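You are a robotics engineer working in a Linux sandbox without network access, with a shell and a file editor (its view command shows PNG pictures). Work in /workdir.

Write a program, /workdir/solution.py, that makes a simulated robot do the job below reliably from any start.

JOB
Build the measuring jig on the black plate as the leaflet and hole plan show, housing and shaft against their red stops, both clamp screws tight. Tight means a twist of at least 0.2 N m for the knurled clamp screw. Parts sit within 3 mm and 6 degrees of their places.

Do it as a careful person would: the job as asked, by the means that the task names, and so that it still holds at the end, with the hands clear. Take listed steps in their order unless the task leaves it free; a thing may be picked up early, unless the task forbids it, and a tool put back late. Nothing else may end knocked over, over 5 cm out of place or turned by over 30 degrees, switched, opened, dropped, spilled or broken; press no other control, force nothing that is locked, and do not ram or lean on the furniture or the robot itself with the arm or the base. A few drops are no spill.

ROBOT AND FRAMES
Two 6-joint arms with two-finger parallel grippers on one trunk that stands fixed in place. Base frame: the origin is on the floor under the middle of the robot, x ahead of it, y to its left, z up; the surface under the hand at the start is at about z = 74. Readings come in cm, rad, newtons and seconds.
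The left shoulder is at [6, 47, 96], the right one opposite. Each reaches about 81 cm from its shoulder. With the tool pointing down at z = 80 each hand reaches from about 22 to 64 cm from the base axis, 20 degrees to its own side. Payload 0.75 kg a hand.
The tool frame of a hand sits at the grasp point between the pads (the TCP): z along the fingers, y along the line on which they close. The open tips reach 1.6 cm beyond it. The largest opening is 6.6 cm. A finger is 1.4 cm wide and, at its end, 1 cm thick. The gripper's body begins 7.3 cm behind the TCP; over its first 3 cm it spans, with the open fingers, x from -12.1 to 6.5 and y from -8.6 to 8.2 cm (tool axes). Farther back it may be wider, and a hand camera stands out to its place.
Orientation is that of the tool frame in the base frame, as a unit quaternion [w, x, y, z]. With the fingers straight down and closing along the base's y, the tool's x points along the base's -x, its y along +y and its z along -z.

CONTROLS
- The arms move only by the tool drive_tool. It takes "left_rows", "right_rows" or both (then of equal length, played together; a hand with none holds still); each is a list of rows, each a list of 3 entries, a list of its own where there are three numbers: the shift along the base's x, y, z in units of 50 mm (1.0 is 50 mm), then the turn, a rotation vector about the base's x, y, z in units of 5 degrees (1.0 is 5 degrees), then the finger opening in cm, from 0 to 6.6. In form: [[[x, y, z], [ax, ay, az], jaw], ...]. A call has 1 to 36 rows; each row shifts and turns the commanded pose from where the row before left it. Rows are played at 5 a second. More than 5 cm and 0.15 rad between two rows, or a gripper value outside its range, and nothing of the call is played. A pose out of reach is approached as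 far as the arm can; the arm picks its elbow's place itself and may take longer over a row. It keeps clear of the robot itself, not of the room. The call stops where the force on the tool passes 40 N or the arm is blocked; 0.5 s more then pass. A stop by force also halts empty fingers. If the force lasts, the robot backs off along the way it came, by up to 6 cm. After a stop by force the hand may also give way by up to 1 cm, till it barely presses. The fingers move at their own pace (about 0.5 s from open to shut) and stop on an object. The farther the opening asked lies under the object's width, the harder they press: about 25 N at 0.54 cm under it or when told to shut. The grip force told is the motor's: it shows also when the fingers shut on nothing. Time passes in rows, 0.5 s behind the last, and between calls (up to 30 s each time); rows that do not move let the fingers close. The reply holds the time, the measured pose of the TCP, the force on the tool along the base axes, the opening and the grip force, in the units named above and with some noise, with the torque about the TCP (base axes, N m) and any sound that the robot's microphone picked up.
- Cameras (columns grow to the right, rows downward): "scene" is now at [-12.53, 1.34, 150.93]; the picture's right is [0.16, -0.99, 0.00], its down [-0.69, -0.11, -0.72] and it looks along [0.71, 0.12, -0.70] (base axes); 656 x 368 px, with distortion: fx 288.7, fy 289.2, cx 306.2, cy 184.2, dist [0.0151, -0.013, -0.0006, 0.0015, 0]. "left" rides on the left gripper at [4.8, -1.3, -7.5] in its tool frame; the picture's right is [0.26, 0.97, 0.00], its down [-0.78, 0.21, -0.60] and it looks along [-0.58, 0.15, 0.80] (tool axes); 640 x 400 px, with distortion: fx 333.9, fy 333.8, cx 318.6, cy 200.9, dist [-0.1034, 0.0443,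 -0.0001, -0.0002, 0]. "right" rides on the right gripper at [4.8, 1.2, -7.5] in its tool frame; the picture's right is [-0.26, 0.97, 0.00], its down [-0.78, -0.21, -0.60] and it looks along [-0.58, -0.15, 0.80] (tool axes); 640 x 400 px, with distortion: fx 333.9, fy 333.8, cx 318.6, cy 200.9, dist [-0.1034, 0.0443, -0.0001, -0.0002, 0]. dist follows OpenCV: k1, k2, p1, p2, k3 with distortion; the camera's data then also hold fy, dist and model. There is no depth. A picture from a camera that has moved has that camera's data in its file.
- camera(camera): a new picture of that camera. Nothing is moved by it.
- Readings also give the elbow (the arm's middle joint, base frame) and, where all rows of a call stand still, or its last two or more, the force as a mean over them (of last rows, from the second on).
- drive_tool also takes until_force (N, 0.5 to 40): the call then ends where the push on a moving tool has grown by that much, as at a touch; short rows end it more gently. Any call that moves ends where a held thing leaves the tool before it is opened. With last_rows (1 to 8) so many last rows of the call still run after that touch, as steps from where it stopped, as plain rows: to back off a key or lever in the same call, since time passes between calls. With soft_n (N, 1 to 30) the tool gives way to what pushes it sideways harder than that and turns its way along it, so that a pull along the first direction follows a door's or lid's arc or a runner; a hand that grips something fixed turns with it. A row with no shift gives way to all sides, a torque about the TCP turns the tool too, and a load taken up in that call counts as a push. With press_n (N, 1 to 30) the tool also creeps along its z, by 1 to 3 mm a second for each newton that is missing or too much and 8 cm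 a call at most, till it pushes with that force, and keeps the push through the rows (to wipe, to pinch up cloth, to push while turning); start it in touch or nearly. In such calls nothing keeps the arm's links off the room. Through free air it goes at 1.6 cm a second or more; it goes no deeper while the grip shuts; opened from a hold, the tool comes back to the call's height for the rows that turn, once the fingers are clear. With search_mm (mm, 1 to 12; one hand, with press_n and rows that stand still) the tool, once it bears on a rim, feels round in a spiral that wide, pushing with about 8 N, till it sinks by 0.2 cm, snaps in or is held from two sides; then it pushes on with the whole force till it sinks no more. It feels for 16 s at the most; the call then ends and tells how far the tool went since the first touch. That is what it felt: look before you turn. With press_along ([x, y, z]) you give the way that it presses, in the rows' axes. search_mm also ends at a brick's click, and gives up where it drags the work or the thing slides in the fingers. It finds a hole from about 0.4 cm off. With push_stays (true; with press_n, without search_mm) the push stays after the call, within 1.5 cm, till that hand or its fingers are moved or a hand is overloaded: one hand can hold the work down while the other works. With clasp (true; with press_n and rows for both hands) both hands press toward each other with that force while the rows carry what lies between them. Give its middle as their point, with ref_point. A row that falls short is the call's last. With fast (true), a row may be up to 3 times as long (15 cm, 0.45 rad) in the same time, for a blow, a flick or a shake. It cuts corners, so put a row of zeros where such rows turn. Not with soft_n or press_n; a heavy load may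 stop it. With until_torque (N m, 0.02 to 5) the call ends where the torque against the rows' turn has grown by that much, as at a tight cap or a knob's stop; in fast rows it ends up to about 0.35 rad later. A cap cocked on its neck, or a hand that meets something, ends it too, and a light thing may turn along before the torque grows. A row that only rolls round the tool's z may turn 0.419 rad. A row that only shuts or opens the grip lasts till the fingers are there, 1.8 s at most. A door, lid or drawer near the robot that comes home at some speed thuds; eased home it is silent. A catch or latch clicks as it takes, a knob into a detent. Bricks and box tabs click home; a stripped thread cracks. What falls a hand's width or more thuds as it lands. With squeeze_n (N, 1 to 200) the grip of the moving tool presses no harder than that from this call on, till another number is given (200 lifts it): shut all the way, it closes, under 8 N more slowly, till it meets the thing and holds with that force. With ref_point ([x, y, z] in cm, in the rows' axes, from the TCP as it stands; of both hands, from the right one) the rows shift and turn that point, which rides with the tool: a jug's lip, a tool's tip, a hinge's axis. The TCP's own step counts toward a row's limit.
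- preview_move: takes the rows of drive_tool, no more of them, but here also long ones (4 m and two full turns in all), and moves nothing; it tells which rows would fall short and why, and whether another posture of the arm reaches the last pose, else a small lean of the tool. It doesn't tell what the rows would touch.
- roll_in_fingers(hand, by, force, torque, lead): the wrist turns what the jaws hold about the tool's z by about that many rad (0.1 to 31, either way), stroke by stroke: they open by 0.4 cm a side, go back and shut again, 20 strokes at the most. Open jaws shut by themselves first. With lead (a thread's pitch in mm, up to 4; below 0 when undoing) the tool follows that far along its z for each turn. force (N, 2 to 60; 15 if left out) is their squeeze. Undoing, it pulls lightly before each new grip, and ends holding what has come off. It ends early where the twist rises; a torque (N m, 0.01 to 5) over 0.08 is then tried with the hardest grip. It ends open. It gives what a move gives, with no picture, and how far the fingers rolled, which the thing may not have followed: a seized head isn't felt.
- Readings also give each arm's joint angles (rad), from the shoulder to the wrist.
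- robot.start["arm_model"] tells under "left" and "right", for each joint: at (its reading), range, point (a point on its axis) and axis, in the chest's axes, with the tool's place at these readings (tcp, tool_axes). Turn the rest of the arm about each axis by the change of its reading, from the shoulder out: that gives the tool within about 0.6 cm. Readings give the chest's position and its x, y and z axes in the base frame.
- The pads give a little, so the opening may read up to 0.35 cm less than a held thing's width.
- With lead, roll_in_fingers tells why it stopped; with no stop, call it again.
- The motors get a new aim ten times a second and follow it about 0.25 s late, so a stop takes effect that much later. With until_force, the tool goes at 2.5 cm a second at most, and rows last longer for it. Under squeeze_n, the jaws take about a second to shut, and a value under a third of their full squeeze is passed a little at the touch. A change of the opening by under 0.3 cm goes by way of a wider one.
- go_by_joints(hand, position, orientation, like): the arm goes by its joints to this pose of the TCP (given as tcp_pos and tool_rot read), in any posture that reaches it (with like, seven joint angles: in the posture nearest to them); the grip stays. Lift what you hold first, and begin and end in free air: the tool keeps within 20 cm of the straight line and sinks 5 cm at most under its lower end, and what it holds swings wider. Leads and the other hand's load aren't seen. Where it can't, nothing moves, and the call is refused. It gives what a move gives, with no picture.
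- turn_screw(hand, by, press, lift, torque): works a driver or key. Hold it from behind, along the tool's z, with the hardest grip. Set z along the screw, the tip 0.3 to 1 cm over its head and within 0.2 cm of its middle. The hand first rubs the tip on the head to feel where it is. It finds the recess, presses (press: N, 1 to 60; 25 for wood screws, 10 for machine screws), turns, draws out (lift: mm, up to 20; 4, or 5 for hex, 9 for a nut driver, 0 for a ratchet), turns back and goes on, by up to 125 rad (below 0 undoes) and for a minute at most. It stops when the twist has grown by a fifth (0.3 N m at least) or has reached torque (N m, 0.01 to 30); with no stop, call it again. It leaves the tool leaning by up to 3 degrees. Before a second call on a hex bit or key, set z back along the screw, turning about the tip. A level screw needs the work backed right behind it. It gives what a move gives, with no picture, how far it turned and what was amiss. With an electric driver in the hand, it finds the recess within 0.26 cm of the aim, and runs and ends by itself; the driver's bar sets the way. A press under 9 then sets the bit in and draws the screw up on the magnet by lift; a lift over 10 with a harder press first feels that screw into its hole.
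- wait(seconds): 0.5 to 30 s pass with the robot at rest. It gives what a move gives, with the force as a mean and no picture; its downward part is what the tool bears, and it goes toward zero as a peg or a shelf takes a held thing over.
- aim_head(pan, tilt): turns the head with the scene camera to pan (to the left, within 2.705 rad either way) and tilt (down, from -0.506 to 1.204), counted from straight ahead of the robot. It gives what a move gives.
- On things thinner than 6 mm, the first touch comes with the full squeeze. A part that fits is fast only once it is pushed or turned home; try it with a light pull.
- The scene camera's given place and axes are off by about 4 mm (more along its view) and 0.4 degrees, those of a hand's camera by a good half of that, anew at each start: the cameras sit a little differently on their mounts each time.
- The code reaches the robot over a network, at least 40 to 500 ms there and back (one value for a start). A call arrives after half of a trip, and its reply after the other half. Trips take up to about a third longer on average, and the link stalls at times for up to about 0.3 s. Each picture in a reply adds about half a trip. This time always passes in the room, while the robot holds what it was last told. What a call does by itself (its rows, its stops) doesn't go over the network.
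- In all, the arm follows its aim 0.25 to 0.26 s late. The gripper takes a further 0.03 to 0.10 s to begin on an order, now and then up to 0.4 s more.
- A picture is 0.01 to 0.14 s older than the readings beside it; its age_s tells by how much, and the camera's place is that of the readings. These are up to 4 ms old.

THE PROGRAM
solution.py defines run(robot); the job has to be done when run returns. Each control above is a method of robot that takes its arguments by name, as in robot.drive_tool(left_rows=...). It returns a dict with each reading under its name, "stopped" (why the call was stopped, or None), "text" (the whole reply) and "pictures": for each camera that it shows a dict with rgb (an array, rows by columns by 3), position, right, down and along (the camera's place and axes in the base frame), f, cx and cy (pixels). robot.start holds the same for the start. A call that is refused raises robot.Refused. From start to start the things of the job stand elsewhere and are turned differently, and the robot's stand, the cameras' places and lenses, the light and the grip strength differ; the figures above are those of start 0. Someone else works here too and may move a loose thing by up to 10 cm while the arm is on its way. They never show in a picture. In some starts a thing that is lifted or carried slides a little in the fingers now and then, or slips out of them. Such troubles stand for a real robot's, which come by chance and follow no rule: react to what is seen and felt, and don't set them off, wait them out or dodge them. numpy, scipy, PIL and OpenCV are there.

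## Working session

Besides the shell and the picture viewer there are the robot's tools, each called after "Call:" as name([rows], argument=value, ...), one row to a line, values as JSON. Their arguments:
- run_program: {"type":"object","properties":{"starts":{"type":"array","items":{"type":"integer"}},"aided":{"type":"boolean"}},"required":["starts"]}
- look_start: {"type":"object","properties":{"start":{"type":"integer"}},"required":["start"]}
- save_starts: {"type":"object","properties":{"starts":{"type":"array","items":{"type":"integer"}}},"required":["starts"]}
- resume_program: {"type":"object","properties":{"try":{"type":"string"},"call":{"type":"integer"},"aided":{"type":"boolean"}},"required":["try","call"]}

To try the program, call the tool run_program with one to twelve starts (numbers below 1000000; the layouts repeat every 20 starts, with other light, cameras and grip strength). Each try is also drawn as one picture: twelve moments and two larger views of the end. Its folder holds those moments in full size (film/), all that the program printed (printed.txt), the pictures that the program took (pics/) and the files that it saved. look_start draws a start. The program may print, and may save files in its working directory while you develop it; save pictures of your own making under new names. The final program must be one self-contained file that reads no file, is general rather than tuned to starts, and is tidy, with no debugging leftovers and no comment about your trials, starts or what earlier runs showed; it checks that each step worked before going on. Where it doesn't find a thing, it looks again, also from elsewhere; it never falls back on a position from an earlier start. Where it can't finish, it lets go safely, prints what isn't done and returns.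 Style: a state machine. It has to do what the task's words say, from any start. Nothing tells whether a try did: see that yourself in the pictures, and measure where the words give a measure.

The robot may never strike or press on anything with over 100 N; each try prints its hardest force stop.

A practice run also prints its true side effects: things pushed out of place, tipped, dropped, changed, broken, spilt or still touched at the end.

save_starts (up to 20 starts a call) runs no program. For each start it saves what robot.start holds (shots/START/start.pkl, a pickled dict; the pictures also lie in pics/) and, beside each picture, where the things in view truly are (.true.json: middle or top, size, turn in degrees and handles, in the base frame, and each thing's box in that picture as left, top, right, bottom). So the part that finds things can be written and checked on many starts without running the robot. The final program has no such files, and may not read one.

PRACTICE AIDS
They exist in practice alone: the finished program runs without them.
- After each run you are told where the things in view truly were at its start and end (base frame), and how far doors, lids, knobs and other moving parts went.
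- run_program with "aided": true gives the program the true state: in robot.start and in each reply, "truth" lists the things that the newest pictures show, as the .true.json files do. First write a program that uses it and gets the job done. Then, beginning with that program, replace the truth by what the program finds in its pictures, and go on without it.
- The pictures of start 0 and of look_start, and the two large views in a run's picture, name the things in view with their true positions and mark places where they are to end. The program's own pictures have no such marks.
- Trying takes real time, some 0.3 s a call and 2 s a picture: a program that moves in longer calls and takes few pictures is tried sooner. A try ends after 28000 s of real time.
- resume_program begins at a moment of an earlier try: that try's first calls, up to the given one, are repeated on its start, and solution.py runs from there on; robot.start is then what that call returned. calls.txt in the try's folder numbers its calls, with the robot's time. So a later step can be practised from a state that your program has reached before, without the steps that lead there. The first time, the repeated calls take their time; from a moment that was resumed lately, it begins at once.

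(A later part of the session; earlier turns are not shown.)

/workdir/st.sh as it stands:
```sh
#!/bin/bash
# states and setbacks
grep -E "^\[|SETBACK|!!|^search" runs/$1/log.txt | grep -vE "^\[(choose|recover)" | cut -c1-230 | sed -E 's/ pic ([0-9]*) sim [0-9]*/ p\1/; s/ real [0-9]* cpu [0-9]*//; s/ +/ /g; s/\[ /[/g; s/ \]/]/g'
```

```bash
cd /workdir; cat src/s60_work.py
```

```text
# ---------------------------------------------------------------------------------------------
# Hand work, with a look before and after each step
# ---------------------------------------------------------------------------------------------

SURE = 0.6
WIDE_REACHES = (0.6, 0.45, 0.3, 0.2, 0.12, 0.07, 0.05)
TIGHT, DRY_STROKES = 0.2, 2
SEEKS = [(0.12, 0, WAG), (0.22, 0, WAG), (0.12, -0.15, 1.4 * WAG), (0.3, 0, 1.4 * WAG), (0.12, 0.15, 1.8 * WAG),
         (0.22, -0.15, 1.8 * WAG), (0.03, 0, 1.8 * WAG)]
MOST_MENDINGS = 5


def squared(shape, pose):
    """The pose leaned about the shape's middle till its most upright axis is plumb."""
    axis = pose[:3, np.abs(pose[Z, :3]).argmax()]
    return nudged(pose @ shift(*shape.centre), np.r_[0, 0, 0, np.cross(axis * np.sign(axis[Z]), UP)]) @ shift(*-shape.centre)


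class Worker:
    """Carries out moves. `width` is how wide the thing in the hand is between the fingers."""

    def __init__(self, cell):
        self.cell, self.width = cell, 0.0

    def approach(self, arm, tool, opening):
        """Bring the hand down to this pose from the free air above it."""
        arm.trim = np.zeros(6)
        lowest = apply(tool, self.cell.outline(arm)[0])[:, Z].min()
        self.cell.travel(arm, arm.joints_for(moved(tool, max(SKY - 0.5 - lowest, 0) * UP)))
        if opening != arm.jaw:
            arm.set_jaw(opening)
        arm.slide(tool, 1.5)

    def trimmed(self, view):
        """The view; where it shows the plate's rings, they set it and its arm right."""
        arm = view.arm
        if arm.held:
            arm.held.pose = view.tool @ arm.grip
        holes = PLAIN_HOLES[~hidden(self.cell.bodies(), place(view.pose), PLAIN_HOLES)]
        found = pose_from_rings(view, view.pose, holes, (0.12, 0.003), 2)
        if found is not None:
            foot = inverse(arm.foot(arm.base, arm.errors))
            LOG('   trim', found[2], gap(view.pose, found[0]) * [10, 10, 10, 57, 57, 57])
            arm.trim = arm.trim + backward(foot @ found[0] @ inverse(arm.lens())) - backward(foot @ view.tool)
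            view.update()
        else:
            LOG('   no rings', len(holes))
        return view

    def locate(self, thing, views, reaches=WIDE_REACHES):
        """Set the thing's pose to what the views show, plumb unless it clearly leans. A thing that is
        not there is forgotten."""
        kind, shape, pose, bodies = thing.kind, thing.shape, thing.pose, self.cell.bodies(thing)

        def attempt(start, lean):
            found, support, extent = fit(shape, start, views, (0.5, 0.5, 0.12, lean, lean, 0.15), bodies, reaches)
            return support * extent / (extent + 0.7) + 0.04 * (lean < 0.01), kind.levelled(found)

        starts = [kind.levelled(pose)]
        if len(views) == 2 and (kind.spigot or kind is STRAPS):
            middle = shift(*kind.filling.mean(0))
            starts.append(starts[0] @ middle @ turn(Y if kind.spigot else Z, np.pi) @ inverse(middle))
        for jumps in (np.zeros((1, 3)), 0.8 * grid([-1, 1], [-1, 1], [0])):
            fits = [attempt(moved(start, jump), 0.05) for start in starts for jump in jumps]
            fits += [attempt(squared(shape, start), 0.003) for start in (starts[0], max(fits, key=first)[1])
                     if np.abs(start[Z, :3]).max() > np.cos(0.1)]
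            merit, found = max(fits, key=first)
            LOG('   locate', ['%.2f' % one[0] for one in fits], gap(pose, kind.nearest_twin(found, pose)) * [10, 10, 10, 57, 57, 57], place(found))
            if merit > SURE:
                thing.pose = kind.nearest_twin(found, pose)
                return
        self.cell.forget(thing)
        raise Setback('the %s is not where it was' % kind.name)

    def take(self, move):
        """Close in on the thing, looking at it on the way, and grip it."""
        thing, arm, self.width = move.thing, move.arm, move.width
        thing.pose = thing.kind.nearest_twin(thing.pose, move.tool @ inverse(move.hold))
        hold, pad, views = inverse(thing.pose) @ move.tool, shift(*PAD), []

        def goal():
            tool = thing.pose @ hold
            return tool if within_limits(arm.joints_for(tool), -0.005) else moved(move.tool, gap(move.tool @ pad, tool @ pad)[:3])

        self.approach(arm, backed_off(move.tool, 5), min(move.width + JAW_ROOM, FULL_OPENING))
        for distance in (2.2, 0.35):
            views.append(HandView(arm))
            self.locate(thing, views)
            if (np.abs(gap(move.tool, thing.pose @ hold)) > np.repeat([0.7, 0.14], 3)).any():
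                raise Setback('the %s has shifted' % thing.kind.name)
            with self.cell.trying(move.tool):
                arm.slide(backed_off(goal(), distance), 0.8)
        with self.cell.trying(move.tool):
            for allowed in (0.25, 0.6):
                arm.settle(pad, goal() @ pad, across=0.1)
                self.locate(thing, views + [HandView(arm)], WIDE_REACHES[3:])
                off = gap(pad, inverse(arm.tool()) @ thing.pose @ move.hold @ pad) * [1, 0, 1, 0, 1, 0]
                LOG('   off', off * [10, 10, 10, 57, 57, 57])
                if length(off[:3]) < allowed:
                    break
            else:
                raise Setback('the fingers do not get to the %s' % thing.kind.name)
            arm.set_jaw(0.0, 5)
            LOG('   grip', off * [10, 10, 10, 57, 57, 57], arm.opening, move.width, arm.reply[arm.side + '_grip_force'])
            arm.held, arm.grip = thing, nudged(pad, off) @ inverse(move.hold @ pad)
            self.width = max(arm.opening, 0.7) if move.rough else move.width
            self.feel(arm)

    def lift(self, arm):
        """Draw what the hand has gripped out of any hole that it stands in."""
        arm.load, start = arm.held.kind.mass, arm.tool() @ arm.grip
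        arm.hoist(arm.grip, moved(start, (arm.held.kind.spigot + 0.6) * UP))
        self.feel(arm)

    def holds(self, arm):
        """Whether the fingers have a proper hold. A thing that has slipped out of them, or that they
        have gripped badly and not lifted, is given up and forgotten."""
        if -0.5 < arm.opening - self.width < 0.35:
            return True
        if arm.opening > 0.3 and arm.load:
            self.width = arm.opening
        else:
            arm.held.pose = arm.tool() @ arm.grip
            self.cell.forget(arm.held)
            self.open(arm)
        return False

    def feel(self, arm):
        name = arm.held.kind.name
        if not self.holds(arm):
            raise Setback('the fingers have no proper hold of the %s' % name)

    def open(self, arm):
        arm.held, arm.load = None, 0.0
        arm.set_jaw(min(self.width + JAW_ROOM, FULL_OPENING), 4)

    def check_grip(self, arm, spread=1.0):
        """See how the hand lies to the plate, and how the thing lies in the hand."""
        self.feel(arm)
        shape, view = arm.held.shape, self.trimmed(HandView(arm))
        own = [View(view.picture, arm.lens(), finger_bodies(np.eye(4), arm.opening), 0.003)]
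        pivot, down = apply(inverse(arm.grip), PAD[None])[0], -view.tool[Z, :3] * [1, 0, 1]
        best = fit(shape, arm.grip, own, spread * np.array([0.07, 0.12, 0.07, 0.015, 0.025, 0.015]), pivot=pivot)
        initial = best
        if best[1] < 0.75:
            starts = [shift(*PAD + slid * down) @ turn(Y, angle) @ shift(*-PAD) @ arm.grip
                      for slid in (0, 0.35, 0.7) for angle in (0, -0.15, 0.15, -0.35, 0.35)]
            other = max((fit(shape, start, own, (0.25, 0.08, 0.25, 0.015, 0.12, 0.015), pivot=pivot) for start in starts),
                        key=lambda one: one[1] * one[2] / (one[2] + 0.5))
            best = other if other[1] > best[1] + 0.1 else best
        LOG('   in hand %.2f %.2f %.1f' % (initial[1], best[1], best[2]), gap(arm.grip @ shift(*pivot), best[0] @ shift(*pivot)) * [10, 10, 10, 57, 57, 57], arm.opening)
        if best[1] > 0.45:
            arm.grip = best[0]
        arm.held.pose = view.tool @ arm.grip
        return view

    def strap_offset(self, seat, view):
        """For a screw's seat: how far the hole in its strap lies from the thread."""
        strap = next(thing for thing in self.cell.things if thing.kind is STRAPS and thing.seat and thing.seat.name == seat.name)
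        pose, support, extent = self.in_seat(strap, strap.seat, [view])
        LOG('   strap %.2f %.1f' % (support, extent), strap.seat.miss(pose) * [10, 10, 10, 57, 57, 57])
        if extent > 4:
            if support < 0.45 or length(strap.seat.miss(pose)[:3]) > 0.4:
                raise Setback('the strap at %s has shifted' % seat.name)
            strap.pose = pose
        return strap.seat.miss(strap.pose)[:3] * [1, 1, 0]

    def insert(self, arm, seat, stance, view):
        """Feel the thing's tip into its hole, or its hole on to the pin. A screw is left just above its thread."""
        target, screw = stance @ seat.tip, seat.kind is SCREWS
        for pattern in SEEKS:
            point = arm.grip @ seat.tip
            mouth = moved(target, seat.depth * UP + (self.strap_offset(seat, view) if screw else 0))
            if arm.seek(point, mouth, *pattern):
                height = arm.press(point, target, WAG / 2, 0.4 if screw else -0.6)
                LOG('   pressed %.2f' % height, gap(target, arm.tool() @ point) * [10, 10, 10, 57, 57, 57])
                if height < (0.4 if screw else 0.3) and length(gap(target, arm.tool() @ point)[:2]) < 0.42:
                    return arm.settle(point, moved(target, 0.15 * UP), 0.07, 0.15, 5) if screw else arm.relax()
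            else:
                LOG('   missed')
            arm.hoist(point, moved(mouth, 0.4 * UP))
            view = self.check_grip(arm, 0.6)
        raise Setback('the %s does not go in at %s' % (seat.kind.name, seat.name))

    def lay(self, arm, seat, stance):
        """Set the thing down, a little short of its stops if it has any."""
        if seat.push.any():
            arm.slide(moved(stance, 0.7 * UP - 0.45 * seat.push) @ inverse(arm.grip))
            self.check_grip(arm, 0.5)
        height = arm.press(arm.grip @ seat.tip, moved(stance @ seat.tip, -0.2 * seat.push))
        LOG('   laid %.2f' % height, gap(stance, arm.tool() @ arm.grip) * [10, 10, 10, 57, 57, 57])
        arm.relax()

    def push_home(self, arm, seat):
        """Slide the gripped thing against the stops of its seat. Arm and pads give, so the camera tells how
        far it has got; while it sticks, the aim runs ahead."""
        lead, before = np.zeros(6), np.zeros(6)
        for _ in range(16):
            view = self.trimmed(HandView(arm))
            pose, support, _ = self.in_seat(arm.held, seat, [view])
            if support > SURE:
                arm.grip = inverse(view.tool) @ pose
            pose = view.tool @ arm.grip
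            LOG('   pushed %.2f' % support, seat.gaps(pose) * 10, lead * [10, 10, 10, 57, 57, 57])
            if (np.abs(seat.gaps(pose) + STOP_LEAN) < 0.06).all():
                break
            miss = (seat.miss(pose) - np.r_[STOP_LEAN * seat.push, 0, 0, 0]) * np.r_[seat.push, 0, 0, len(seat.stops) > 1]
            sticks = (miss * before > 0) & (np.abs(miss) > 0.7 * np.abs(before))
            lead, before = np.where(sticks, lead - 0.6 * miss, 0.5 * lead * (miss * before > 0)), miss
            arm.edge(arm.grip, nudged(pose, np.clip(lead, -0.25, 0.25) - np.clip(0.7 * miss, -0.15, 0.15)), False, False)

    def put(self, arm, seat, stance):
        thing, planned = arm.held, arm.grip
        above = moved(stance, (seat.depth + seat.hover) * UP - 0.45 * seat.push)
        self.approach(arm, above @ inverse(arm.grip), 0.0)
        view = self.check_grip(arm)
        reached = within_limits(arm.joints_for(stance @ inverse(arm.grip)), -0.005)
        if not reached or (np.abs(gap(planned, arm.grip)) > np.repeat([0.5, 0.12], 3)).any():
            stance = Planner(self.cell, thing).stance(arm, inverse(arm.grip), self.width, seat)
            if stance is None:
                raise Setback('the %s has slid too far in the fingers' % thing.kind.name)
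            return self.put(arm, seat, stance)
        with self.cell.trying(stance @ inverse(arm.grip)):
            if seat.depth:
                self.insert(arm, seat, stance, view)
            else:
                self.lay(arm, seat, stance)
        if seat.stops:
            self.push_home(arm, seat)
        self.release(arm, seat)

    def shove(self, move):
        """Bring a thing that lies nearly right against its stops, without lifting it."""
        move.thing.mendings += 1
        self.take(move)
        self.push_home(move.arm, move.seat)
        self.release(move.arm, move.seat)

    def release(self, arm, seat):
        """Let go, and note where the thing has come to be and whether that is its place in the jig."""
        thing = arm.held
        thing.pose = arm.tool() @ arm.grip
        self.open(arm)
        arm.slide(backed_off(arm.tool(), 4.5), 0.8)
        views = [self.trimmed(HandView(arm))]
        if seat in JIG:
            pose, support, extent = self.in_seat(thing, seat, views)
            LOG('   confirm %.2f %.1f' % (support, extent), seat.miss(pose) * [10, 10, 10, 57, 57, 57], seat.gaps(pose) * 10)
            if support > SURE and seat.takes(pose, 0.2 * (thing.kind is SCREWS or thing.mendings >= MOST_MENDINGS)):
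                thing.pose, thing.seat, thing.mishaps = pose, seat, 0
                return
        self.locate(thing, views)
        if seat in JIG:
            raise Setback('the %s is not well seated at %s' % (thing.kind.name, seat.name))

    def in_seat(self, thing, seat, views):
        """Fit a thing that should be in this seat, free to move the way that the seat lets it."""
        starts, pivot = [thing.kind.nearest_twin(seat.pose, thing.pose)], None
        if thing.kind is SCREWS:
            spread = (0.2, 0.2, 0.06, 0.03, 0.03, 0.1)
        elif thing.kind.spigot:
            spread, pivot = (0.02, 0.02, 0.03, 0.05, 0.05, 0.1) if thing.seat else (0.03, 0.03, 0.3, 0.02, 0.02, 0.1), (0, 0, -1)
        else:
            spread = (0.3, 0.3, 0.03, 0.01, 0.01, 0.1)
            starts.append(moved(starts[0], gap(starts[0], thing.pose)[:3] * [1, 1, 0]))
        fits = [fit(thing.shape, start, views, spread, self.cell.bodies(thing), pivot=pivot) for start in starts]
        return max(fits, key=lambda one: one[1])

    def inspect(self, settled):
        """Look over the jig from several sides. Returns the things that are out of place, and the views.
        Things that can still be put right are judged more strictly than the `settled` ones."""
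        cell, wrong = self.cell, []
        things = [thing for thing in cell.things if thing.seat and thing.kind is not SCREWS]
        cell.views = []
        plan = cell.plan_views(np.array([thing.middle() for thing in things]), 3, distance=21)
        views = [self.trimmed(cell.look_from(arm, joints)) for arm, joints in plan]
        for thing in things:
            covered = heights(cell.bodies(thing), place(thing.pose)[None, :2])[0] > thing.middle()[Z]
            pose, support, extent = self.in_seat(thing, thing.seat, views)
            LOG('   inspect', thing.kind.name, thing.seat.name, covered, '%.2f %.1f' % (support, extent), thing.seat.miss(pose) * [10, 10, 10, 57, 57, 57], thing.seat.gaps(pose) * 10)
            if extent > 5 and not (covered and thing.kind.spigot):
                thing.pose = pose if support > 0.45 else thing.pose
                if support < 0.45 or not thing.seat.takes(pose, 0.08 if thing in settled else 0.04):
                    wrong.append(thing)
        for thing, stop in itertools.product(things, things):
            if stop.seat.name in thing.seat.stops and thing not in wrong and stop not in wrong:
                apart = distance_to([(thing.shape, thing.pose)], apply(stop.pose, np.array([2.3 * UP]))).min() - 0.6
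                LOG('   apart', stop.seat.name, '%.2f' % apart)
                wrong += [stop] * bool(apart > 0.15)
        return wrong, views

    def let_go(self, arm):
        """Put down what the hand holds, wherever it can."""
        self.cell.rise(arm)
        planner, held = Planner(self.cell, arm.held), (arm, inverse(arm.grip), self.width)
        found = (planner.way_out(*held, planner.on_mat(arm.held.kind.lies))
                 or planner.way_out(*held, planner.on_mat([arm.tool() @ arm.grip])))
        if found is None:
            raise Setback('there is no room to put the %s down' % arm.held.kind.name)
        self.put(arm, *found)

    def sweep(self, move):
        arm, thing = move.arm, move.thing
        self.approach(arm, moved(move.start, 3 * UP), 0.0)
        arm.slide(moved(move.start, 0.4 * UP))
        arm.settle(shift(*PAD), move.start @ shift(*PAD), 0.15)
        thing.pose = moved(thing.pose, (place(move.end) - place(move.start)) / 2)
        self.cell.forget(thing)
        arm.slide(move.end, 0.4, learn=False)
        arm.slide(moved(move.end, 0.5 * unit(place(move.start) - place(move.end)) + 0.5 * UP))

    def drop(self, arm):
        """As a last resort: lower what the hand holds on to whatever is under it, and let go."""
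        skin = apply(arm.tool() @ arm.grip, arm.held.shape.skin)
        arm.slide(moved(arm.tool(), -(skin[:, Z] - heights(self.cell.bodies(arm.held), skin[:, :2])).min() * UP), learn=False)
        self.open(arm)

    def sight_screw(self, arm, screw):
        """See how far down the screw has gone."""
        view, start = self.trimmed(HandView(arm)), shift(*HOLES[screw.seat.name]) @ shift(z=screw.pose[Z, 3])
        pose, support, _ = fit(SCREW, start, [view], (0.05, 0.05, 0.15, 0.02, 0.02, 0.01), self.cell.bodies(screw))
        LOG('   screw %.2f' % support, place(pose), 'expected %.2f' % screw.pose[Z, 3], np.arccos(pose[2, 2]) / DEG)
        if support < 0.45:
            self.cell.forget(screw)
            raise Setback('the screw is no longer in its hole')
        screw.pose = moved(start, gap(start, pose)[Z] * UP)

    def stroke(self, arm, screw, holds, dry):
        """Grip the screw's head, unless the stroke is to be dry, and turn through these holds. Returns
        the twist that the wrist reads at the end."""
        pad, axis = shift(*PAD), shift(*HOLES[screw.seat.name])
        levels = screw.pose[Z, 3] - (not dry) * THREAD_PITCH * ARC_STEP * np.arange(len(holds)) / (2 * np.pi)
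        tools = axis @ shift(z=np.maximum(levels, SCREW_SEATED)) @ holds
        arm.settle(pad, tools[0] @ pad, 0.1, 0.15, 5)
        if not dry:
            arm.set_jaw(0.0, 5)
        played = arm.follow(arm.joints_for(moved(tools, -0.1 * UP)), learn=False)
        twist = arm.tool()[:3, Z] @ arm.reply[arm.side + '_moment'] / arm.tool()[Z, Z]
        LOG('   stroke', arm.opening, 'twist %.2f' % twist, arm.reply[arm.side + '_moment'], arm.reply[arm.side + '_ft_force'], gap(tools[-1] @ pad, arm.tool() @ pad) * [10, 10, 10, 57, 57, 57])
        screw.pose = axis @ shift(z=max(levels[-1], SCREW_SEATED))
        arm.relax()
        arm.set_jaw(SCREWS.widths[0] + JAW_ROOM, 3)
        if not played:
            raise Setback('the stroke round the screw was cut short')
        return twist

    def strokes(self, screw, longest, dry=0):
        """Stroke after stroke round the screw's head, the first few of them dry, with a look now and then.
        Yields the turns made so far and the latest twist; the fingers are open then."""
        arm, holds = Planner(self.cell, screw).arc(longest)
        turns = (len(holds) - 1) * ARC_STEP / (2 * np.pi)
        LOG('  arc', arm.side, turns * 360, np.arccos(min(1, -holds[0, 2, 2])) / DEG, holds[0, 2, 0])
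        self.approach(arm, backed_off(shift(*place(screw.pose)) @ holds[0], 2), SCREWS.widths[0] + JAW_ROOM)
        self.sight_screw(arm, screw)
        arm.slide(screw.pose @ holds[0])
        for count in itertools.count(1 - dry):
            twist = self.stroke(arm, screw, holds, count < 1)
            if count % 3 == 0:
                self.sight_screw(arm, screw)
            yield max(count, 0) * turns, twist
            arm.find_aim()
            arm.insist(arm.follow(arm.joints_for(moved(screw.pose @ holds[::-1], 0.1 * UP))))

    def run_down(self, screw):
        """Turn the screw in long strokes till it is nearly down."""
        for turns, _ in self.strokes(screw, 150 * DEG):
            if screw.pose[Z, 3] < SCREW_NEARLY_DOWN:
                return
            if turns > 2.6 and screw.pose[Z, 3] > SCREW_STANDING - 0.1:
                screw.seat = None
                raise Setback('the thread does not take the screw')
            if turns > 7:
                raise Setback('the screw does not go down')

    def tighten(self, screw):
        """Turn the screw in short strokes, in which the fingers may slip without wandering off its head, till
        it has resisted four of them with enough twist beyond that of the wrist's own friction."""
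        twists = []
        for turns, twist in self.strokes(screw, 45 * DEG, DRY_STROKES):
            twists.append(twist)
            beyond = np.array(twists[DRY_STROKES:]) - np.mean(twists[:DRY_STROKES])
            last = beyond[-4:]
            if len(last) == 4 and last.mean() > TIGHT and last.min() > 0.7 * TIGHT and screw.pose[Z, 3] < SCREW_NEARLY_DOWN:
                screw.tight = True
                return
            if turns > 4.5 or (beyond > 0.5 * TIGHT).sum() > 10:
                raise Setback('the screw does not tighten')
```

```bash
cd /workdir; cat src/s70_job.py; cat src/s42_kinds.py
```

```text
# ---------------------------------------------------------------------------------------------
# The job
# ---------------------------------------------------------------------------------------------

MOST_STEPS, MOST_SETBACKS = 160, 10


class Foreman:
    """Decides what is to be moved next."""

    def __init__(self, cell):
        self.cell, self.checked = cell, {}

    def loose(self):
        return [thing for thing in self.cell.things if thing.kind.loose and thing.seat is None]

    def open_seats(self):
        return [seat for seat in JIG if all(thing.seat is not seat for thing in self.cell.things)]

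    def slack_screws(self):
        return [thing for thing in self.cell.things if thing.kind is SCREWS and thing.seat and not thing.tight]

    def resting_on(self, thing):
        """The thing and all that would have to come off the jig before it."""
        pile = [thing]
        for other in sorted((other for other in self.cell.things if other.seat), key=lambda other: JIG.index(other.seat)):
            if any(one.seat.bears(other.seat) for one in pile):
                pile.append(other)
        return pile

    def settled(self):
        """The things in the jig that are not to be put right any more."""
        return [thing for thing in self.cell.things if thing.seat
                and any(other.threaded() or other.mendings >= MOST_MENDINGS for other in self.resting_on(thing))]

    def aside(self, thing):
        """A move that takes the thing to where it can wait, or else one that helps toward that."""
        planner = Planner(self.cell, thing)
        seat = next(seat for seat in self.open_seats() + FULL_JIG if seat.kind is thing.kind)
        return planner.first_move(seat, direct=False) or planner.rescue()

    def early_move(self):
        """Bring out a thing that the jig would stand in the way of by the time that it is needed."""
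        for thing in self.loose():
            seats = self.open_seats()
            if self.checked.get(thing) is not thing.pose and thing.mishaps < 4 and any(seat.kind is thing.kind for seat in seats):
                before = seats[:max(k for k, seat in enumerate(seats) if seat.kind is thing.kind)]
                gone = {seat.kind for seat in before} - {thing.kind}
                then = [other for other in self.cell.things if other.seat or other.kind not in gone]
                later = Planner(self.cell, thing, then + [Thing(seat.kind, seat.pose) for seat in before]).grasp_cost(thing.pose)
                hindered = later > 5 and later >= Planner(self.cell, thing, then).grasp_cost(thing.pose) + 1
                move = self.aside(thing) if hindered else None
                if move:
                    return move
                self.checked[thing] = thing.pose

    def next_move(self, seat):
        """A move toward filling the seat: with a thing for it, or with one that is in the way."""
        things = [thing for thing in self.loose() if thing.kind is seat.kind]
        planners = [Planner(self.cell, thing) for thing in things]
        moves = list(filter(None, (planner.shove(seat) or planner.first_move(seat) for planner in planners)))
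        if moves:
            return min(moves, key=lambda move: move.cost + 3 * move.thing.mishaps)
        for thing in things:
            nearness = {other: min(length(other.middle() - at) for at in (thing.middle(), place(seat.pose)))
                        for other in self.loose() if other is not thing}
            near = sorted((other for other in nearness if nearness[other] < 14), key=nearness.get)[:4]
            for count in range(1, len(near) + 1):
                if Planner(self.cell, thing, [other for other in self.cell.things if other not in near[:count]]).first_move(seat):
                    move = self.aside(near[count - 1])
                    if move:
                        return move
        return next(filter(None, (planner.rescue() for planner in planners)), None)


class Job:
    """The state machine. Each state is a method that returns the next one; a setback in any of them
    leads to `recover`. `subject` is the thing being worked on, `flaws` are those that cannot be mended."""

    def __init__(self, robot):
        self.robot, self.cell = robot, Cell(robot)
        self.foreman, self.worker = Foreman(self.cell), Worker(self.cell)
        self.move, self.subject, self.inspection_due, self.flaws = None, None, False, []
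        self.steps, self.in_a_row = 0, 0

    def run(self, state=None):
        state = state or self.prepare
        while state is not None:
            MARK(self, state)
            try:
                state = state()
            except (Setback, self.robot.Refused) as trouble:
                print('Setback:', trouble)
                LOG('SETBACK', trouble)
                self.in_a_row += 1
                state = {self.give_up: self.withdraw, self.withdraw: self.report}.get(state, self.recover)

    def prepare(self):
        self.cell.draw_back()
        self.cell.find_work()
        return self.survey

    def survey(self):
        self.cell.search(ALL_KINDS, rounds=3)
        return self.choose

    def search(self):
        cell, lost = self.cell, self.cell.lost
        cell.views, cell.lost = [], None
        cell.search([lost.kind] if lost else [self.foreman.open_seats()[0].kind], lost and lost.middle())
        if lost:
            found = [thing for thing in cell.things if thing.kind is lost.kind][-1]
            found.mishaps, found.mendings, found.rescues = lost.mishaps, lost.mendings, lost.rescues
        return self.choose

    def choose(self):
        seats, self.subject, self.steps = self.foreman.open_seats(), None, self.steps + 1
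        if self.steps > MOST_STEPS:
            return self.give_up
        if self.cell.lost:
            return self.search
        if self.inspection_due and len(seats) < len(JIG):
            return self.inspect
        for screw in self.foreman.slack_screws():
            if screw.mishaps < 6 and all(seat.kind is SCREWS for seat in seats):
                self.subject = screw
                return self.run_down if screw.pose[Z, 3] > SCREW_NEARLY_DOWN else self.tighten
        if not seats:
            return self.withdraw
        if not any(thing.kind is seats[0].kind for thing in self.foreman.loose()):
            return self.search
        self.move = self.foreman.early_move() or self.foreman.next_move(seats[0])
        if self.move is None:
            self.cell.forget(next(thing for thing in self.foreman.loose() if thing.kind is seats[0].kind))
            raise Setback('no way to bring a %s to %s' % (seats[0].kind.name, seats[0].name))
        self.subject = self.move.thing
        if isinstance(self.move, Sweep):
            return self.sweep
        return self.shove if self.move.stance is None else self.fetch

    def fetch(self):
        self.subject.rescues += self.move.rough
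        self.worker.take(self.move)
        self.worker.lift(self.move.arm)
        return self.put

    def put(self):
        self.worker.put(self.move.arm, self.move.seat, self.move.stance)
        if self.subject.seat:
            self.in_a_row = 0
            self.inspection_due = self.subject.kind in (HOUSINGS, STRAPS, SCREWS)
        return self.choose

    def shove(self):
        self.worker.shove(self.move)
        self.in_a_row, self.inspection_due = 0, True
        return self.choose

    def sweep(self):
        self.subject.rescues += 1
        self.worker.sweep(self.move)
        return self.choose

    def run_down(self):
        self.worker.run_down(self.subject)
        return self.tighten

    def tighten(self):
        self.worker.tighten(self.subject)
        self.in_a_row, self.inspection_due = 0, True
        return self.choose

    def inspect(self):
        self.inspection_due, settled = False, self.foreman.settled()
        wrong, views = self.worker.inspect(settled)
        self.flaws, mendable = [thing for thing in wrong if thing in settled], [thing for thing in wrong if thing not in settled]
        for thing in sum(([one] if Planner(self.cell, one).shove(one.seat) else self.foreman.resting_on(one) for one in mendable), []):
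            thing.seat = None
        for thing in mendable:
            thing.mendings += thing.kind not in (SHAFTS, HOUSINGS)
            print('The %s has to be put right.' % thing.kind.name)
            self.worker.locate(thing, views)
        return self.choose

    def recover(self):
        if self.subject:
            self.subject.mishaps += 1
            self.subject, self.inspection_due = None, True
        if self.in_a_row >= MOST_SETBACKS:
            return self.give_up
        for arm in self.cell.arms:
            if arm.held:
                self.worker.holds(arm)
            if arm.held and not arm.load:
                self.worker.open(arm)
            if arm.held:
                self.worker.let_go(arm)
        return self.choose if self.cell.mat is not None else self.prepare

    def give_up(self):
        for arm in self.cell.arms:
            if arm.held:
                self.worker.drop(arm)
        return self.withdraw

    def withdraw(self):
        if self.cell.working:
            self.cell.park(self.cell.working)
        return self.report

    def report(self):
        undone = ['%s at %s' % (seat.kind.name, seat.name) for seat in self.foreman.open_seats()]
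        undone += ['the screw at %s is not tight' % screw.seat.name for screw in self.foreman.slack_screws()]
        undone += ['the %s at %s is out of place' % (thing.kind.name, thing.seat.name) for thing in self.flaws if thing.seat]
        print('Not done: ' + '; '.join(undone) if undone else 'The jig is built.')


def run(robot):
    Job(robot).run()


# ---------------------------------------------------------------------------------------------
# The kinds of things, the ways to hold them, and their places in the jig
# ---------------------------------------------------------------------------------------------

UPRIGHT, ON_SIDE, ON_FACE, UPSIDE_DOWN = np.eye(4), turn(Y, 90 * DEG), turn(X, 90 * DEG), turn(Y, np.pi)
FINGERS_DOWN = turn(Y, np.pi)
ROUND, HALF_TURNS = turn(Z, np.arange(0, 360, 15) * DEG), turn(Z, [0, np.pi])
RANDOM = np.random.default_rng(1)
PAD = np.array([0.25, 0.0, 1.0])
JAW_ROOM = 1.2
STOP_LEAN = 0.06
SCREW_STANDING, SCREW_NEARLY_DOWN, SCREW_SEATED, THREAD_PITCH = 4.8, 4.3, 4.1, 0.125
LEANS = np.union1d(np.linspace(-135, 135, 25), [-39.5, 39.5])
STEEP, ANY_LEAN = LEANS[np.abs(LEANS) < 50], np.union1d(LEANS, np.linspace(-168.75, 180, 32))


def grips(x, z, width, cost=0.0, spins=(0,), leans=LEANS, shorts=(0, 0.35, 0.62)):
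    """The (tool pose, width, cost) of ways to take a thing by this point of it. The fingers close
    along its y, turned by a spin; they lean away from its z, and hold it more or less near their ends."""
    return [(shift(x, 0, z) @ turn(Z, spin * DEG) @ turn(Y, lean * DEG) @ FINGERS_DOWN @ shift(*-PAD) @ shift(z=-short),
             width, cost + risk)
            for spin in spins for lean in leans for short, risk in zip(shorts, (0, 0.4, 1.2))]


class Kind:
    """`lies` are the ways in which it comes to rest, `twins` the poses in which it looks the same.
    Its `stances` are the twins and, at a cost, poses `askew` from which it rights itself."""

    def __init__(self, name, shape, colour, count, lies, twins, holds=(), spigot=0.0, mass=0.03, askew=()):
        self.name, self.shape, self.colour, self.count = name, shape, colour, count
        self.lies, self.twins, self.spigot, self.mass = lies, np.array(twins), spigot, mass
        self.round, self.loose = len(twins) > 2, len(holds) > 0
        self.stances = np.vstack([self.twins] + [self.twins @ pose for pose in askew])
        self.stance_costs = np.where(np.arange(len(self.stances)) < len(twins), 0.0, 2.5)
        points = RANDOM.uniform(shape.corners.min(0) - 1.3, shape.corners.max(0) + 1.3, (12000, 3))
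        depth = -shape.distance(points)
        self.filling = points[(depth > 0.05) & (depth < 0.4)][:90]
        self.halo = points[(depth < -0.3) & (depth > -1.0)][:90]
        self.feet = shape.skin[RANDOM.permutation(len(shape.skin))[:70]]
        holds = [hold for hold in holds if shape.distance(apply(hold[0], hand_points(hold[1] + 0.1)[0])).min() > 0]
        self.holds, self.widths, self.hold_costs = (np.array([hold[k] for hold in holds]) for k in range(3))

    def levelled(self, pose):
        """The same pose; for a round thing, turned about its axis till its y is level."""
        return pose @ turn(Z, np.arctan2(pose[Z, Y], pose[Z, X])) if self.round else pose

    def nearest_twin(self, pose, other):
        """Of the poses that look like this one, the one that is turned most like the other."""
        poses = pose @ self.twins
        best = poses[np.einsum('tij,ij->t', poses[:, :3, :3], other[:3, :3]).argmax()]
        rest = inverse(best) @ other
        return best @ turn(Z, np.arctan2(rest[Y, X] - rest[X, Y], rest[X, X] + rest[Y, Y])) if self.round else best


class Thing:
    """`seat` is the place in the jig that it has been put in, if any; `tight` is for screws."""

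    def __init__(self, kind, pose):
        self.kind, self.shape, self.pose = kind, kind.shape, pose
        self.seat, self.tight = None, False
        self.mishaps, self.mendings, self.rescues = 0, 0, 0

    def middle(self):
        return apply(self.pose, self.shape.centre[None])[0]

    def threaded(self):
        return self.kind is SCREWS and self.seat is not None and self.pose[Z, 3] < SCREW_STANDING - 0.15


PIN_RACKS = Kind('pin rack', PIN_RACK, 'grey', 1, [UPRIGHT], HALF_TURNS)
SCREW_RACKS = Kind('screw rack', SCREW_RACK, 'grey', 1, [UPRIGHT], HALF_TURNS)
CRADLES = Kind('cradle', CRADLE, 'grey', 1, [UPRIGHT], HALF_TURNS)
RESTS = Kind('rest post', REST, 'blue', 3, [UPRIGHT, ON_SIDE, UPSIDE_DOWN], ROUND, grips(0, 1.2, 1.8, leans=ANY_LEAN), 1.2)
STOPS = Kind('stop pin', STOP, 'red', 4, [UPRIGHT, ON_SIDE], ROUND, grips(0, 2.0, 1.2) + grips(0, 3.3, 1.2, 0.4), 1.2)
HEELS = Kind('heel post', HEEL, 'green', 2, [UPRIGHT, ON_SIDE], ROUND, grips(0, 1.6, 1.6) + grips(0, 2.4, 1.6, 0.3), 1.2)
BALLS = Kind('reference ball', BALL, 'grey', 1, [UPRIGHT, ON_SIDE], ROUND,
             grips(0, 1.05, 1.8, leans=LEANS[np.abs(LEANS) > 30]) + grips(0, 1.05, 1.8, 1.5, leans=STEEP), 1.2)
VEES = Kind('vee block', VEE, 'grey', 2, [UPRIGHT, ON_SIDE, ON_FACE, UPSIDE_DOWN], HALF_TURNS,
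            grips(0, 1.2, 1.4, 0, [0], ANY_LEAN) + grips(0, 1.5, 2.8, 0.2, [90], ANY_LEAN) + grips(0, 2.2, 2.8, 0.4, [90]), 1.2, 0.07)
SHAFTS = Kind('shaft', SHAFT, 'yellow', 1, [ON_SIDE], np.vstack([ROUND, UPSIDE_DOWN @ ROUND]),
              grips(0, 0, 2.4, leans=90 + STEEP), mass=0.23)
HOUSINGS = Kind('housing', HOUSING, 'grey', 1, [UPRIGHT], [UPRIGHT],
                grips(0, 2.45, 3.5, 0, range(0, 360, 15), STEEP, [0]), mass=0.26)
STRAPS = Kind('strap', STRAP, 'yellow', 2, [UPRIGHT, ON_FACE], [UPRIGHT, shift(z=1) @ turn(X, np.pi)],
              sum((grips(x, 0.97, 1.8, cost, [0, 180], STEEP, [0, 0.2]) for x, cost in ((2, 0), (3.1, 0.5), (0, 0.7), (-2.2, 1.5))), []),
              mass=0.08, askew=shift(z=0.5) @ turn(X, [-0.1, 0.1]) @ shift(z=-0.5))
SCREWS = Kind('clamp screw', SCREW, 'grey', 2, [turn(Y, 81 * DEG), UPSIDE_DOWN], ROUND, grips(0, 1.5, 2.6, leans=ANY_LEAN), 3.7, 0.07)
LOOKALIKES = [(PIN_RACKS,), (HOUSINGS, CRADLES, SCREW_RACKS), (STOPS,), (RESTS,), (HEELS,), (SHAFTS, STRAPS),
              (HOUSINGS, CRADLES, SCREW_RACKS), (BALLS, SCREWS, VEES)]
ALL_KINDS = list(dict.fromkeys(sum(LOOKALIKES, ())))


class Seat:
    """A pose for a thing. Its point `tip` leads the way; it enters a hole (or takes a pin) by `depth`. The
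    thing comes down from `hover` above that, and in the end it is pushed along `push` against the `stops`."""

    def __init__(self, kind, pose, name, tip, depth=0.0, hover=1.2, push=(0, 0, 0), stops=()):
        self.kind, self.pose, self.name, self.stops = kind, pose, name, stops
        self.tip, self.depth, self.hover, self.push = shift(*tip), depth, hover, np.array(push, float)

    def miss(self, pose):
        """The step from this seat to a thing's pose."""
        return gap(self.kind.nearest_twin(self.pose, pose), pose)

    def gaps(self, pose):
        """How far a thing in this pose stays from each stop; below 0 it leans on the stop."""
        stops = np.reshape([HOLES[hole] + 2.8 * UP for hole in self.stops], (-1, 3))
        return self.kind.shape.distance(apply(inverse(pose), stops)) - 0.6

    def takes(self, pose, slack=0.0):
        """Whether a thing in this pose sits well enough, and against the stops."""
        miss = self.miss(pose)
        return length(miss[:3]) < 0.22 + slack and length(miss[3:]) < 4 * DEG + slack / 2 and (self.gaps(pose) < 0.06 + slack / 2).all()

    def is_near(self, pose):
        """Whether a thing in this pose only needs a shove."""
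        return len(self.stops) > 0 and (np.abs(self.miss(pose)) < [0.7, 0.7, 0.2, 0.06, 0.06, 0.14]).all()

    def bears(self, other):
        """Whether the thing in the other seat rests or leans on the thing in this one."""
        return JIG.index(other) > JIG.index(self) and any(
            one.kind.shape.distance(apply(inverse(one.pose) @ two.pose, two.kind.shape.skin)).min() < 0.2
            for one, two in ((self, other), (other, self)))


def in_hole(kind, hole, yaw=0.0):
    return Seat(kind, shift(*HOLES[hole]) @ turn(Z, yaw * DEG), hole, (0, 0, -kind.spigot), kind.spigot)


def on_heel(hole, yaw):
    return Seat(STRAPS, shift(*HOLES[hole]) @ shift(z=3.2) @ turn(Z, yaw * DEG), hole, (3, 0, 0), 0.6)


def on_thread(hole):
    """A screw that stands on the mouth of its thread."""
    return Seat(SCREWS, shift(*HOLES[hole]) @ shift(z=SCREW_STANDING), hole, (0, 0, -SCREW_STANDING), 4.2)


# The hole plan, in the order of the leaflet's steps.
JIG = ([in_hole(RESTS, hole) for hole in ('B3', 'B5', 'C4')]
       + [in_hole(STOPS, hole) for hole in ('A3', 'A5', 'A9', 'C2')]
       + [in_hole(HEELS, hole) for hole in ('B7', 'E4')]
       + [in_hole(BALLS, 'E1'), in_hole(VEES, 'B9', 90), in_hole(VEES, 'D9', 90),
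          Seat(SHAFTS, shift(0.37, -12, 3.0) @ ON_SIDE, 'the vees', (0, 0, 0), 0.0, 2.7, (1, 0, 0), ['A9']),
          Seat(HOUSINGS, shift(3.0, 4.3, 2.0) @ turn(Z, -90 * DEG), 'the rests', (0, 0, 0), 0.0, 3.0, (1, 1, 0), ['A3', 'A5', 'C2']),
          on_heel('B6', -90), on_heel('D4', 180), on_thread('B6'), on_thread('D4')])
```

```bash
cd /workdir; ls runs/020_start37 runs/020_start37/film | head -50; head -5 runs/020_start37/log.txt | cut -c1-300; ./st.sh 019_start37 | tail -40
```

```text
runs/020_start37:
calls.txt
film
film.png
log.txt
pics
printed.txt
solution.py

runs/020_start37/film:
00_0s.png
01_52s.png
02_104s.png
03_228s.png
04_363s.png
05_577s.png
06_793s.png
07_984s.png
08_1220s.png
09_1670s.png
10_2059s.png
11_2425s.png
    sync False [-1.07  0.2  -5.46 -0.64  1.35  1.78] [-1.45  2.51  1.77  2.78 -1.07 -2.37 -3.99  0.5  -3.66  1.01  2.03  2.6 ]
   trim 12 [-0.15  0.06 -0.04 -0.02 -0.01 -0.01]
   screw 0.87 [-2.99  3.    4.28] expected 4.27 0.21390605344131466
   !! 1172 None {'fingers rolled': 4.171, 'strokes': 4}
ROLL 0.2 stopped: None | clock: 2177.5 | left_ft_force: [0.1, -0.6, 1.7] | left_mean force: [-0.41, 1.33, 2.31] | left_moment: [0.18, 0.13, -0.05] | left_opening: 6.58 | left_grip_force: 0.0 | right_mean force: [-0.02, 0.11, -0.06] | fingers rolled: 4.171 | strokes: 4
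[fetch] call 351 p59 heel post [-14.56 18.82 0.43] > B7 left cost 0.2 lean 12d w1.6
[put] call 366 p62 lean 11d
[fetch] call 385 p64 heel post [14.18 -2.5 0.47] > E4 left cost 0.7 lean 23d w1.6
[put] call 398 p67 lean 23d
[fetch] call 414 p69 reference ball [-16.07 36.34 1.26] > E1 left cost 2.1 lean 34d w1.8
[put] call 428 p72 lean 34d
[fetch] call 444 p74 vee block [-14.95 44.54 0.12] > B9 left cost 1.5 lean 22d w2.8
[put] call 458 p77 lean 23d
[fetch] call 476 p79 vee block [-4.83 43.94 0.08] > D9 left cost 0.7 lean 11d w2.8
[put] call 489 p82 lean 11d
[fetch] call 508 p84 shaft [-2.89 -49.63 -0.83] > the vees right cost 0.6 lean 11d w2.4
[put] call 523 p87 lean 11d
[fetch] call 570 p106 housing [-12. -27.58 -0.66] > the rests left cost 2.1 lean 33d w3.5
[put] call 588 p109 lean 34d
[inspect] call 612 p117 
[fetch] call 626 p120 strap [4.1 -29.65 -1.54] > B6 right cost 3.0 lean 22c w1.8
[put] call 641 p123 lean 23c
[inspect] call 663 p125 
[fetch] call 678 p128 strap [22.15 -16.57 -1.54] > the mat right cost 12.1 lean 33d w1.8
[put] call 700 p131 lean 34d
[fetch] call 715 p133 strap [-15.11 -2.92 -1.59] > D4 left cost 2.0 lean 11d w1.8
[put] call 730 p136 lean 11d
[inspect] call 745 p138 
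[fetch] call 758 p141 clamp screw [1.26 -21.45 -1.08] > B6 right cost 3.3 lean 25c w2.6
[put] call 779 p144 lean 56d
[inspect] call 820 p148 
[run_down] call 835 p151 
[tighten] call 911 p155 
[inspect] call 1095 p164 
[fetch] call 1108 p167 clamp screw [7.62 -30. -1.12] > D4 right cost 4.1 lean 40d w2.6
[put] call 1128 p170 lean 40c
[inspect] call 1150 p172 
[run_down] call 1164 p175 
[tighten] call 1227 p179 
SETBACK the screw does not tighten
[inspect] call 1442 p191 
[tighten] call 1456 p194 
[inspect] call 1541 p198 
[withdraw] call 1555 p201 
[report] call 1558 p201 
```

```bash
cd /workdir; python3 tw.py 019_start37 019_start26 019_start24 019_start25 019_start31 019_start48| cut -c1-260; cat tw.py
```

```text
== 019_start37
 run_down 835 (left 150 lean 0c) z4.74 5 9 5 z4.64 9 1 5 z4.5 6 8 6 z4.34 2 
 tighten 911 (left 45 lean 0c) z4.22 4 0 z4.28 5 2 7 z4.24 1 1 3 z4.19 0 0 -1 z4.14 2 4 21 z4.09 18 21 22 z4.1 21 22 22 z4.09 26 z4.03 
 run_down 1164 (left 150 lean 0c) z4.82 5 7 3 z4.6 3 7 8 z4.42 8 5 6 z4.27 
 tighten 1227 (left 45 lean 0c) z4.29 5 8 z4.25 6 6 9 z4.17 12 4 2 z4.14 5 0 3 z4.09 6 11 7 z4.05 1 16 24 z4.02 20 13 17 z4.04 13 13 22 z4.04 16 20 17 z4.03 16 20 21 z4.04 21 26 18 z4.04 ** the screw does not tighten 
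 tighten 1456 (left 45 lean 11c) z4.07 -1 -1 z4.09 25 24 26 z4.08 15 z4.11 
== 019_start26
 run_down 1083 (right 98 lean 34c) z4.82 -4 -8 -2 z4.73 -3 2 -5 z4.62 7 -1 -6 z4.52 -2 -2 2 z4.41 -6 7 -6 z4.31 0 
 tighten 1245 (right 45 lean 23c) z4.3 -6 -1 z4.29 -4 -6 -5 z4.23 4 -4 -3 z4.18 3 21 10 z4.15 13 25 z4.19 
 run_down 1494 (left 120 lean 23c) z4.8 5 1 1 z4.68 5 -1 8 z4.56 -3 3 2 z4.44 4 6 -3 z4.3 
 tighten 1606 (left 45 lean 23c) z4.29 -2 -1 z4.31 -2 1 -9 z4.26 -4 -6 0 z4.21 -3 -1 -3 z4.17 -6 -9 16 z4.11 20 19 15 z4.13 16 20 12 z4.15 12 16 14 z4.13 12 ** the screw does not tighten 
 tighten 1811 (left 45 lean 23c) z4.11 -2 -4 z4.14 10 12 12 z4.13 10 16 12 z4.14 8 7 14 z4.15 15 12 ** the screw does not tighten 
 tighten 1930 (left 45 lean 23d) z4.05 1 -2 z4.01 27 23 24 z4.03 25 z4.03 
== 019_start24
 run_down 840 (left 150 lean 11c) z4.8 -2 6 2 z4.68 3 4 1 z4.53 4 2 0 z4.37 1 4 
 tighten 919 (left 45 lean 0c) z4.31 3 -2 z4.24 7 2 0 z4.2 3 2 -1 z4.15 13 30 27 z4.12 29 26 z4.16 
 run_down 1112 (left 150 lean 0c) z4.84 2 3 0 z4.66 8 4 6 z4.5 2 1 4 z4.33 3 
 tighten 1184 (left 45 lean 0c) z4.36 1 -1 z4.33 10 9 1 z4.29 4 7 2 z4.24 -1 7 0 z4.2 -1 16 18 z4.16 21 23 25 z4.15 z4.2 
== 019_start25
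 run_down 907 (left 150 lean 11c) z4.79 0 1 0 z4.66 1 6 6 z4.51 -2 6 8 z4.36 0 3 
 tighten 992 (left 45 lean 11c) z4.22 0 0 z4.25 -3 -6 6 z4.21 -3 0 1 z4.17 10 22 24 z4.15 20 18 z4.1 
 run_down 1227 (left 150 lean 0c) z4.84 3 5 3 z4.65 6 1 2 z4.49 6 4 7 z4.31 6 
 tighten 1306 (left 45 lean 0c) z4.31 7 7 z4.28 1 3 6 z4.21 9 6 8 z4.17 7 0 5 z4.13 8 36 34 z4.1 28 25 z4.15 
== 019_start31
 run_down 751 (left 150 lean 0c) z4.78 10 5 1 z4.61 6 7 8 z4.47 6 9 10 z4.31 4 
 tighten 821 (left 45 lean 0c) z4.22 -1 0 z4.23 -1 3 4 z4.18 8 7 4 z4.14 0 7 0 z4.1 8 29 43 z4.06 38 51 z4.05 
== 019_start48
 run_down 835 (left 105 lean 23c) z4.85 -6 -5 1 z4.72 6 5 9 z4.6 7 6 4 z4.49 3 10 -8 z4.39 2 -4 0 z4.28 
 tighten 947 (left 45 lean 23c) z4.29 0 0 z4.29 0 -9 -1 z4.24 -4 -1 0 z4.19 -6 -5 31 z4.17 34 25 22 z4.15 z4.14 
 run_down 1177 (left 150 lean 0c) z4.75 4 2 3 z4.6 0 4 6 z4.45 10 6 3 z4.29 
 tighten 1241 (left 45 lean 0c) z4.23 4 2 z4.25 4 1 2 z4.21 1 5 1 z4.18 3 8 3 z4.13 7 4 5 z4.08 6 25 28 z4.05 31 33 z4.01 
import sys,re
for r in sys.argv[1:]:
    print('\n==',r,end=''); on=False
    for l in open('/workdir/runs/%s/log.txt'%r):
        w=l.replace('[',' ').replace(']',' ').split()
        if l.startswith(('[run_down','[tighten')): on=True; print('\n',w[0],w[2],end=' ')
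        elif l.startswith('[') : on=False
        if not on or not w: continue
        if w[0]=='arc': print('(%s %.0f lean %.0f%s)'%(w[1],float(w[2]),float(w[3]),'c' if float(w[4])<0 else 'd'),end=' ')
        elif w[0]=='stroke': print('%d%s'%(round(float(w[3])*100),'' if float(w[1])>2.3 else '!'+w[1]),end=' ')
        elif w[0]=='screw': print('z'+w[4],end=' ')
        elif w[0]=='SETBACK': print('**',l[8:80].strip(),end=' ')
print()
```

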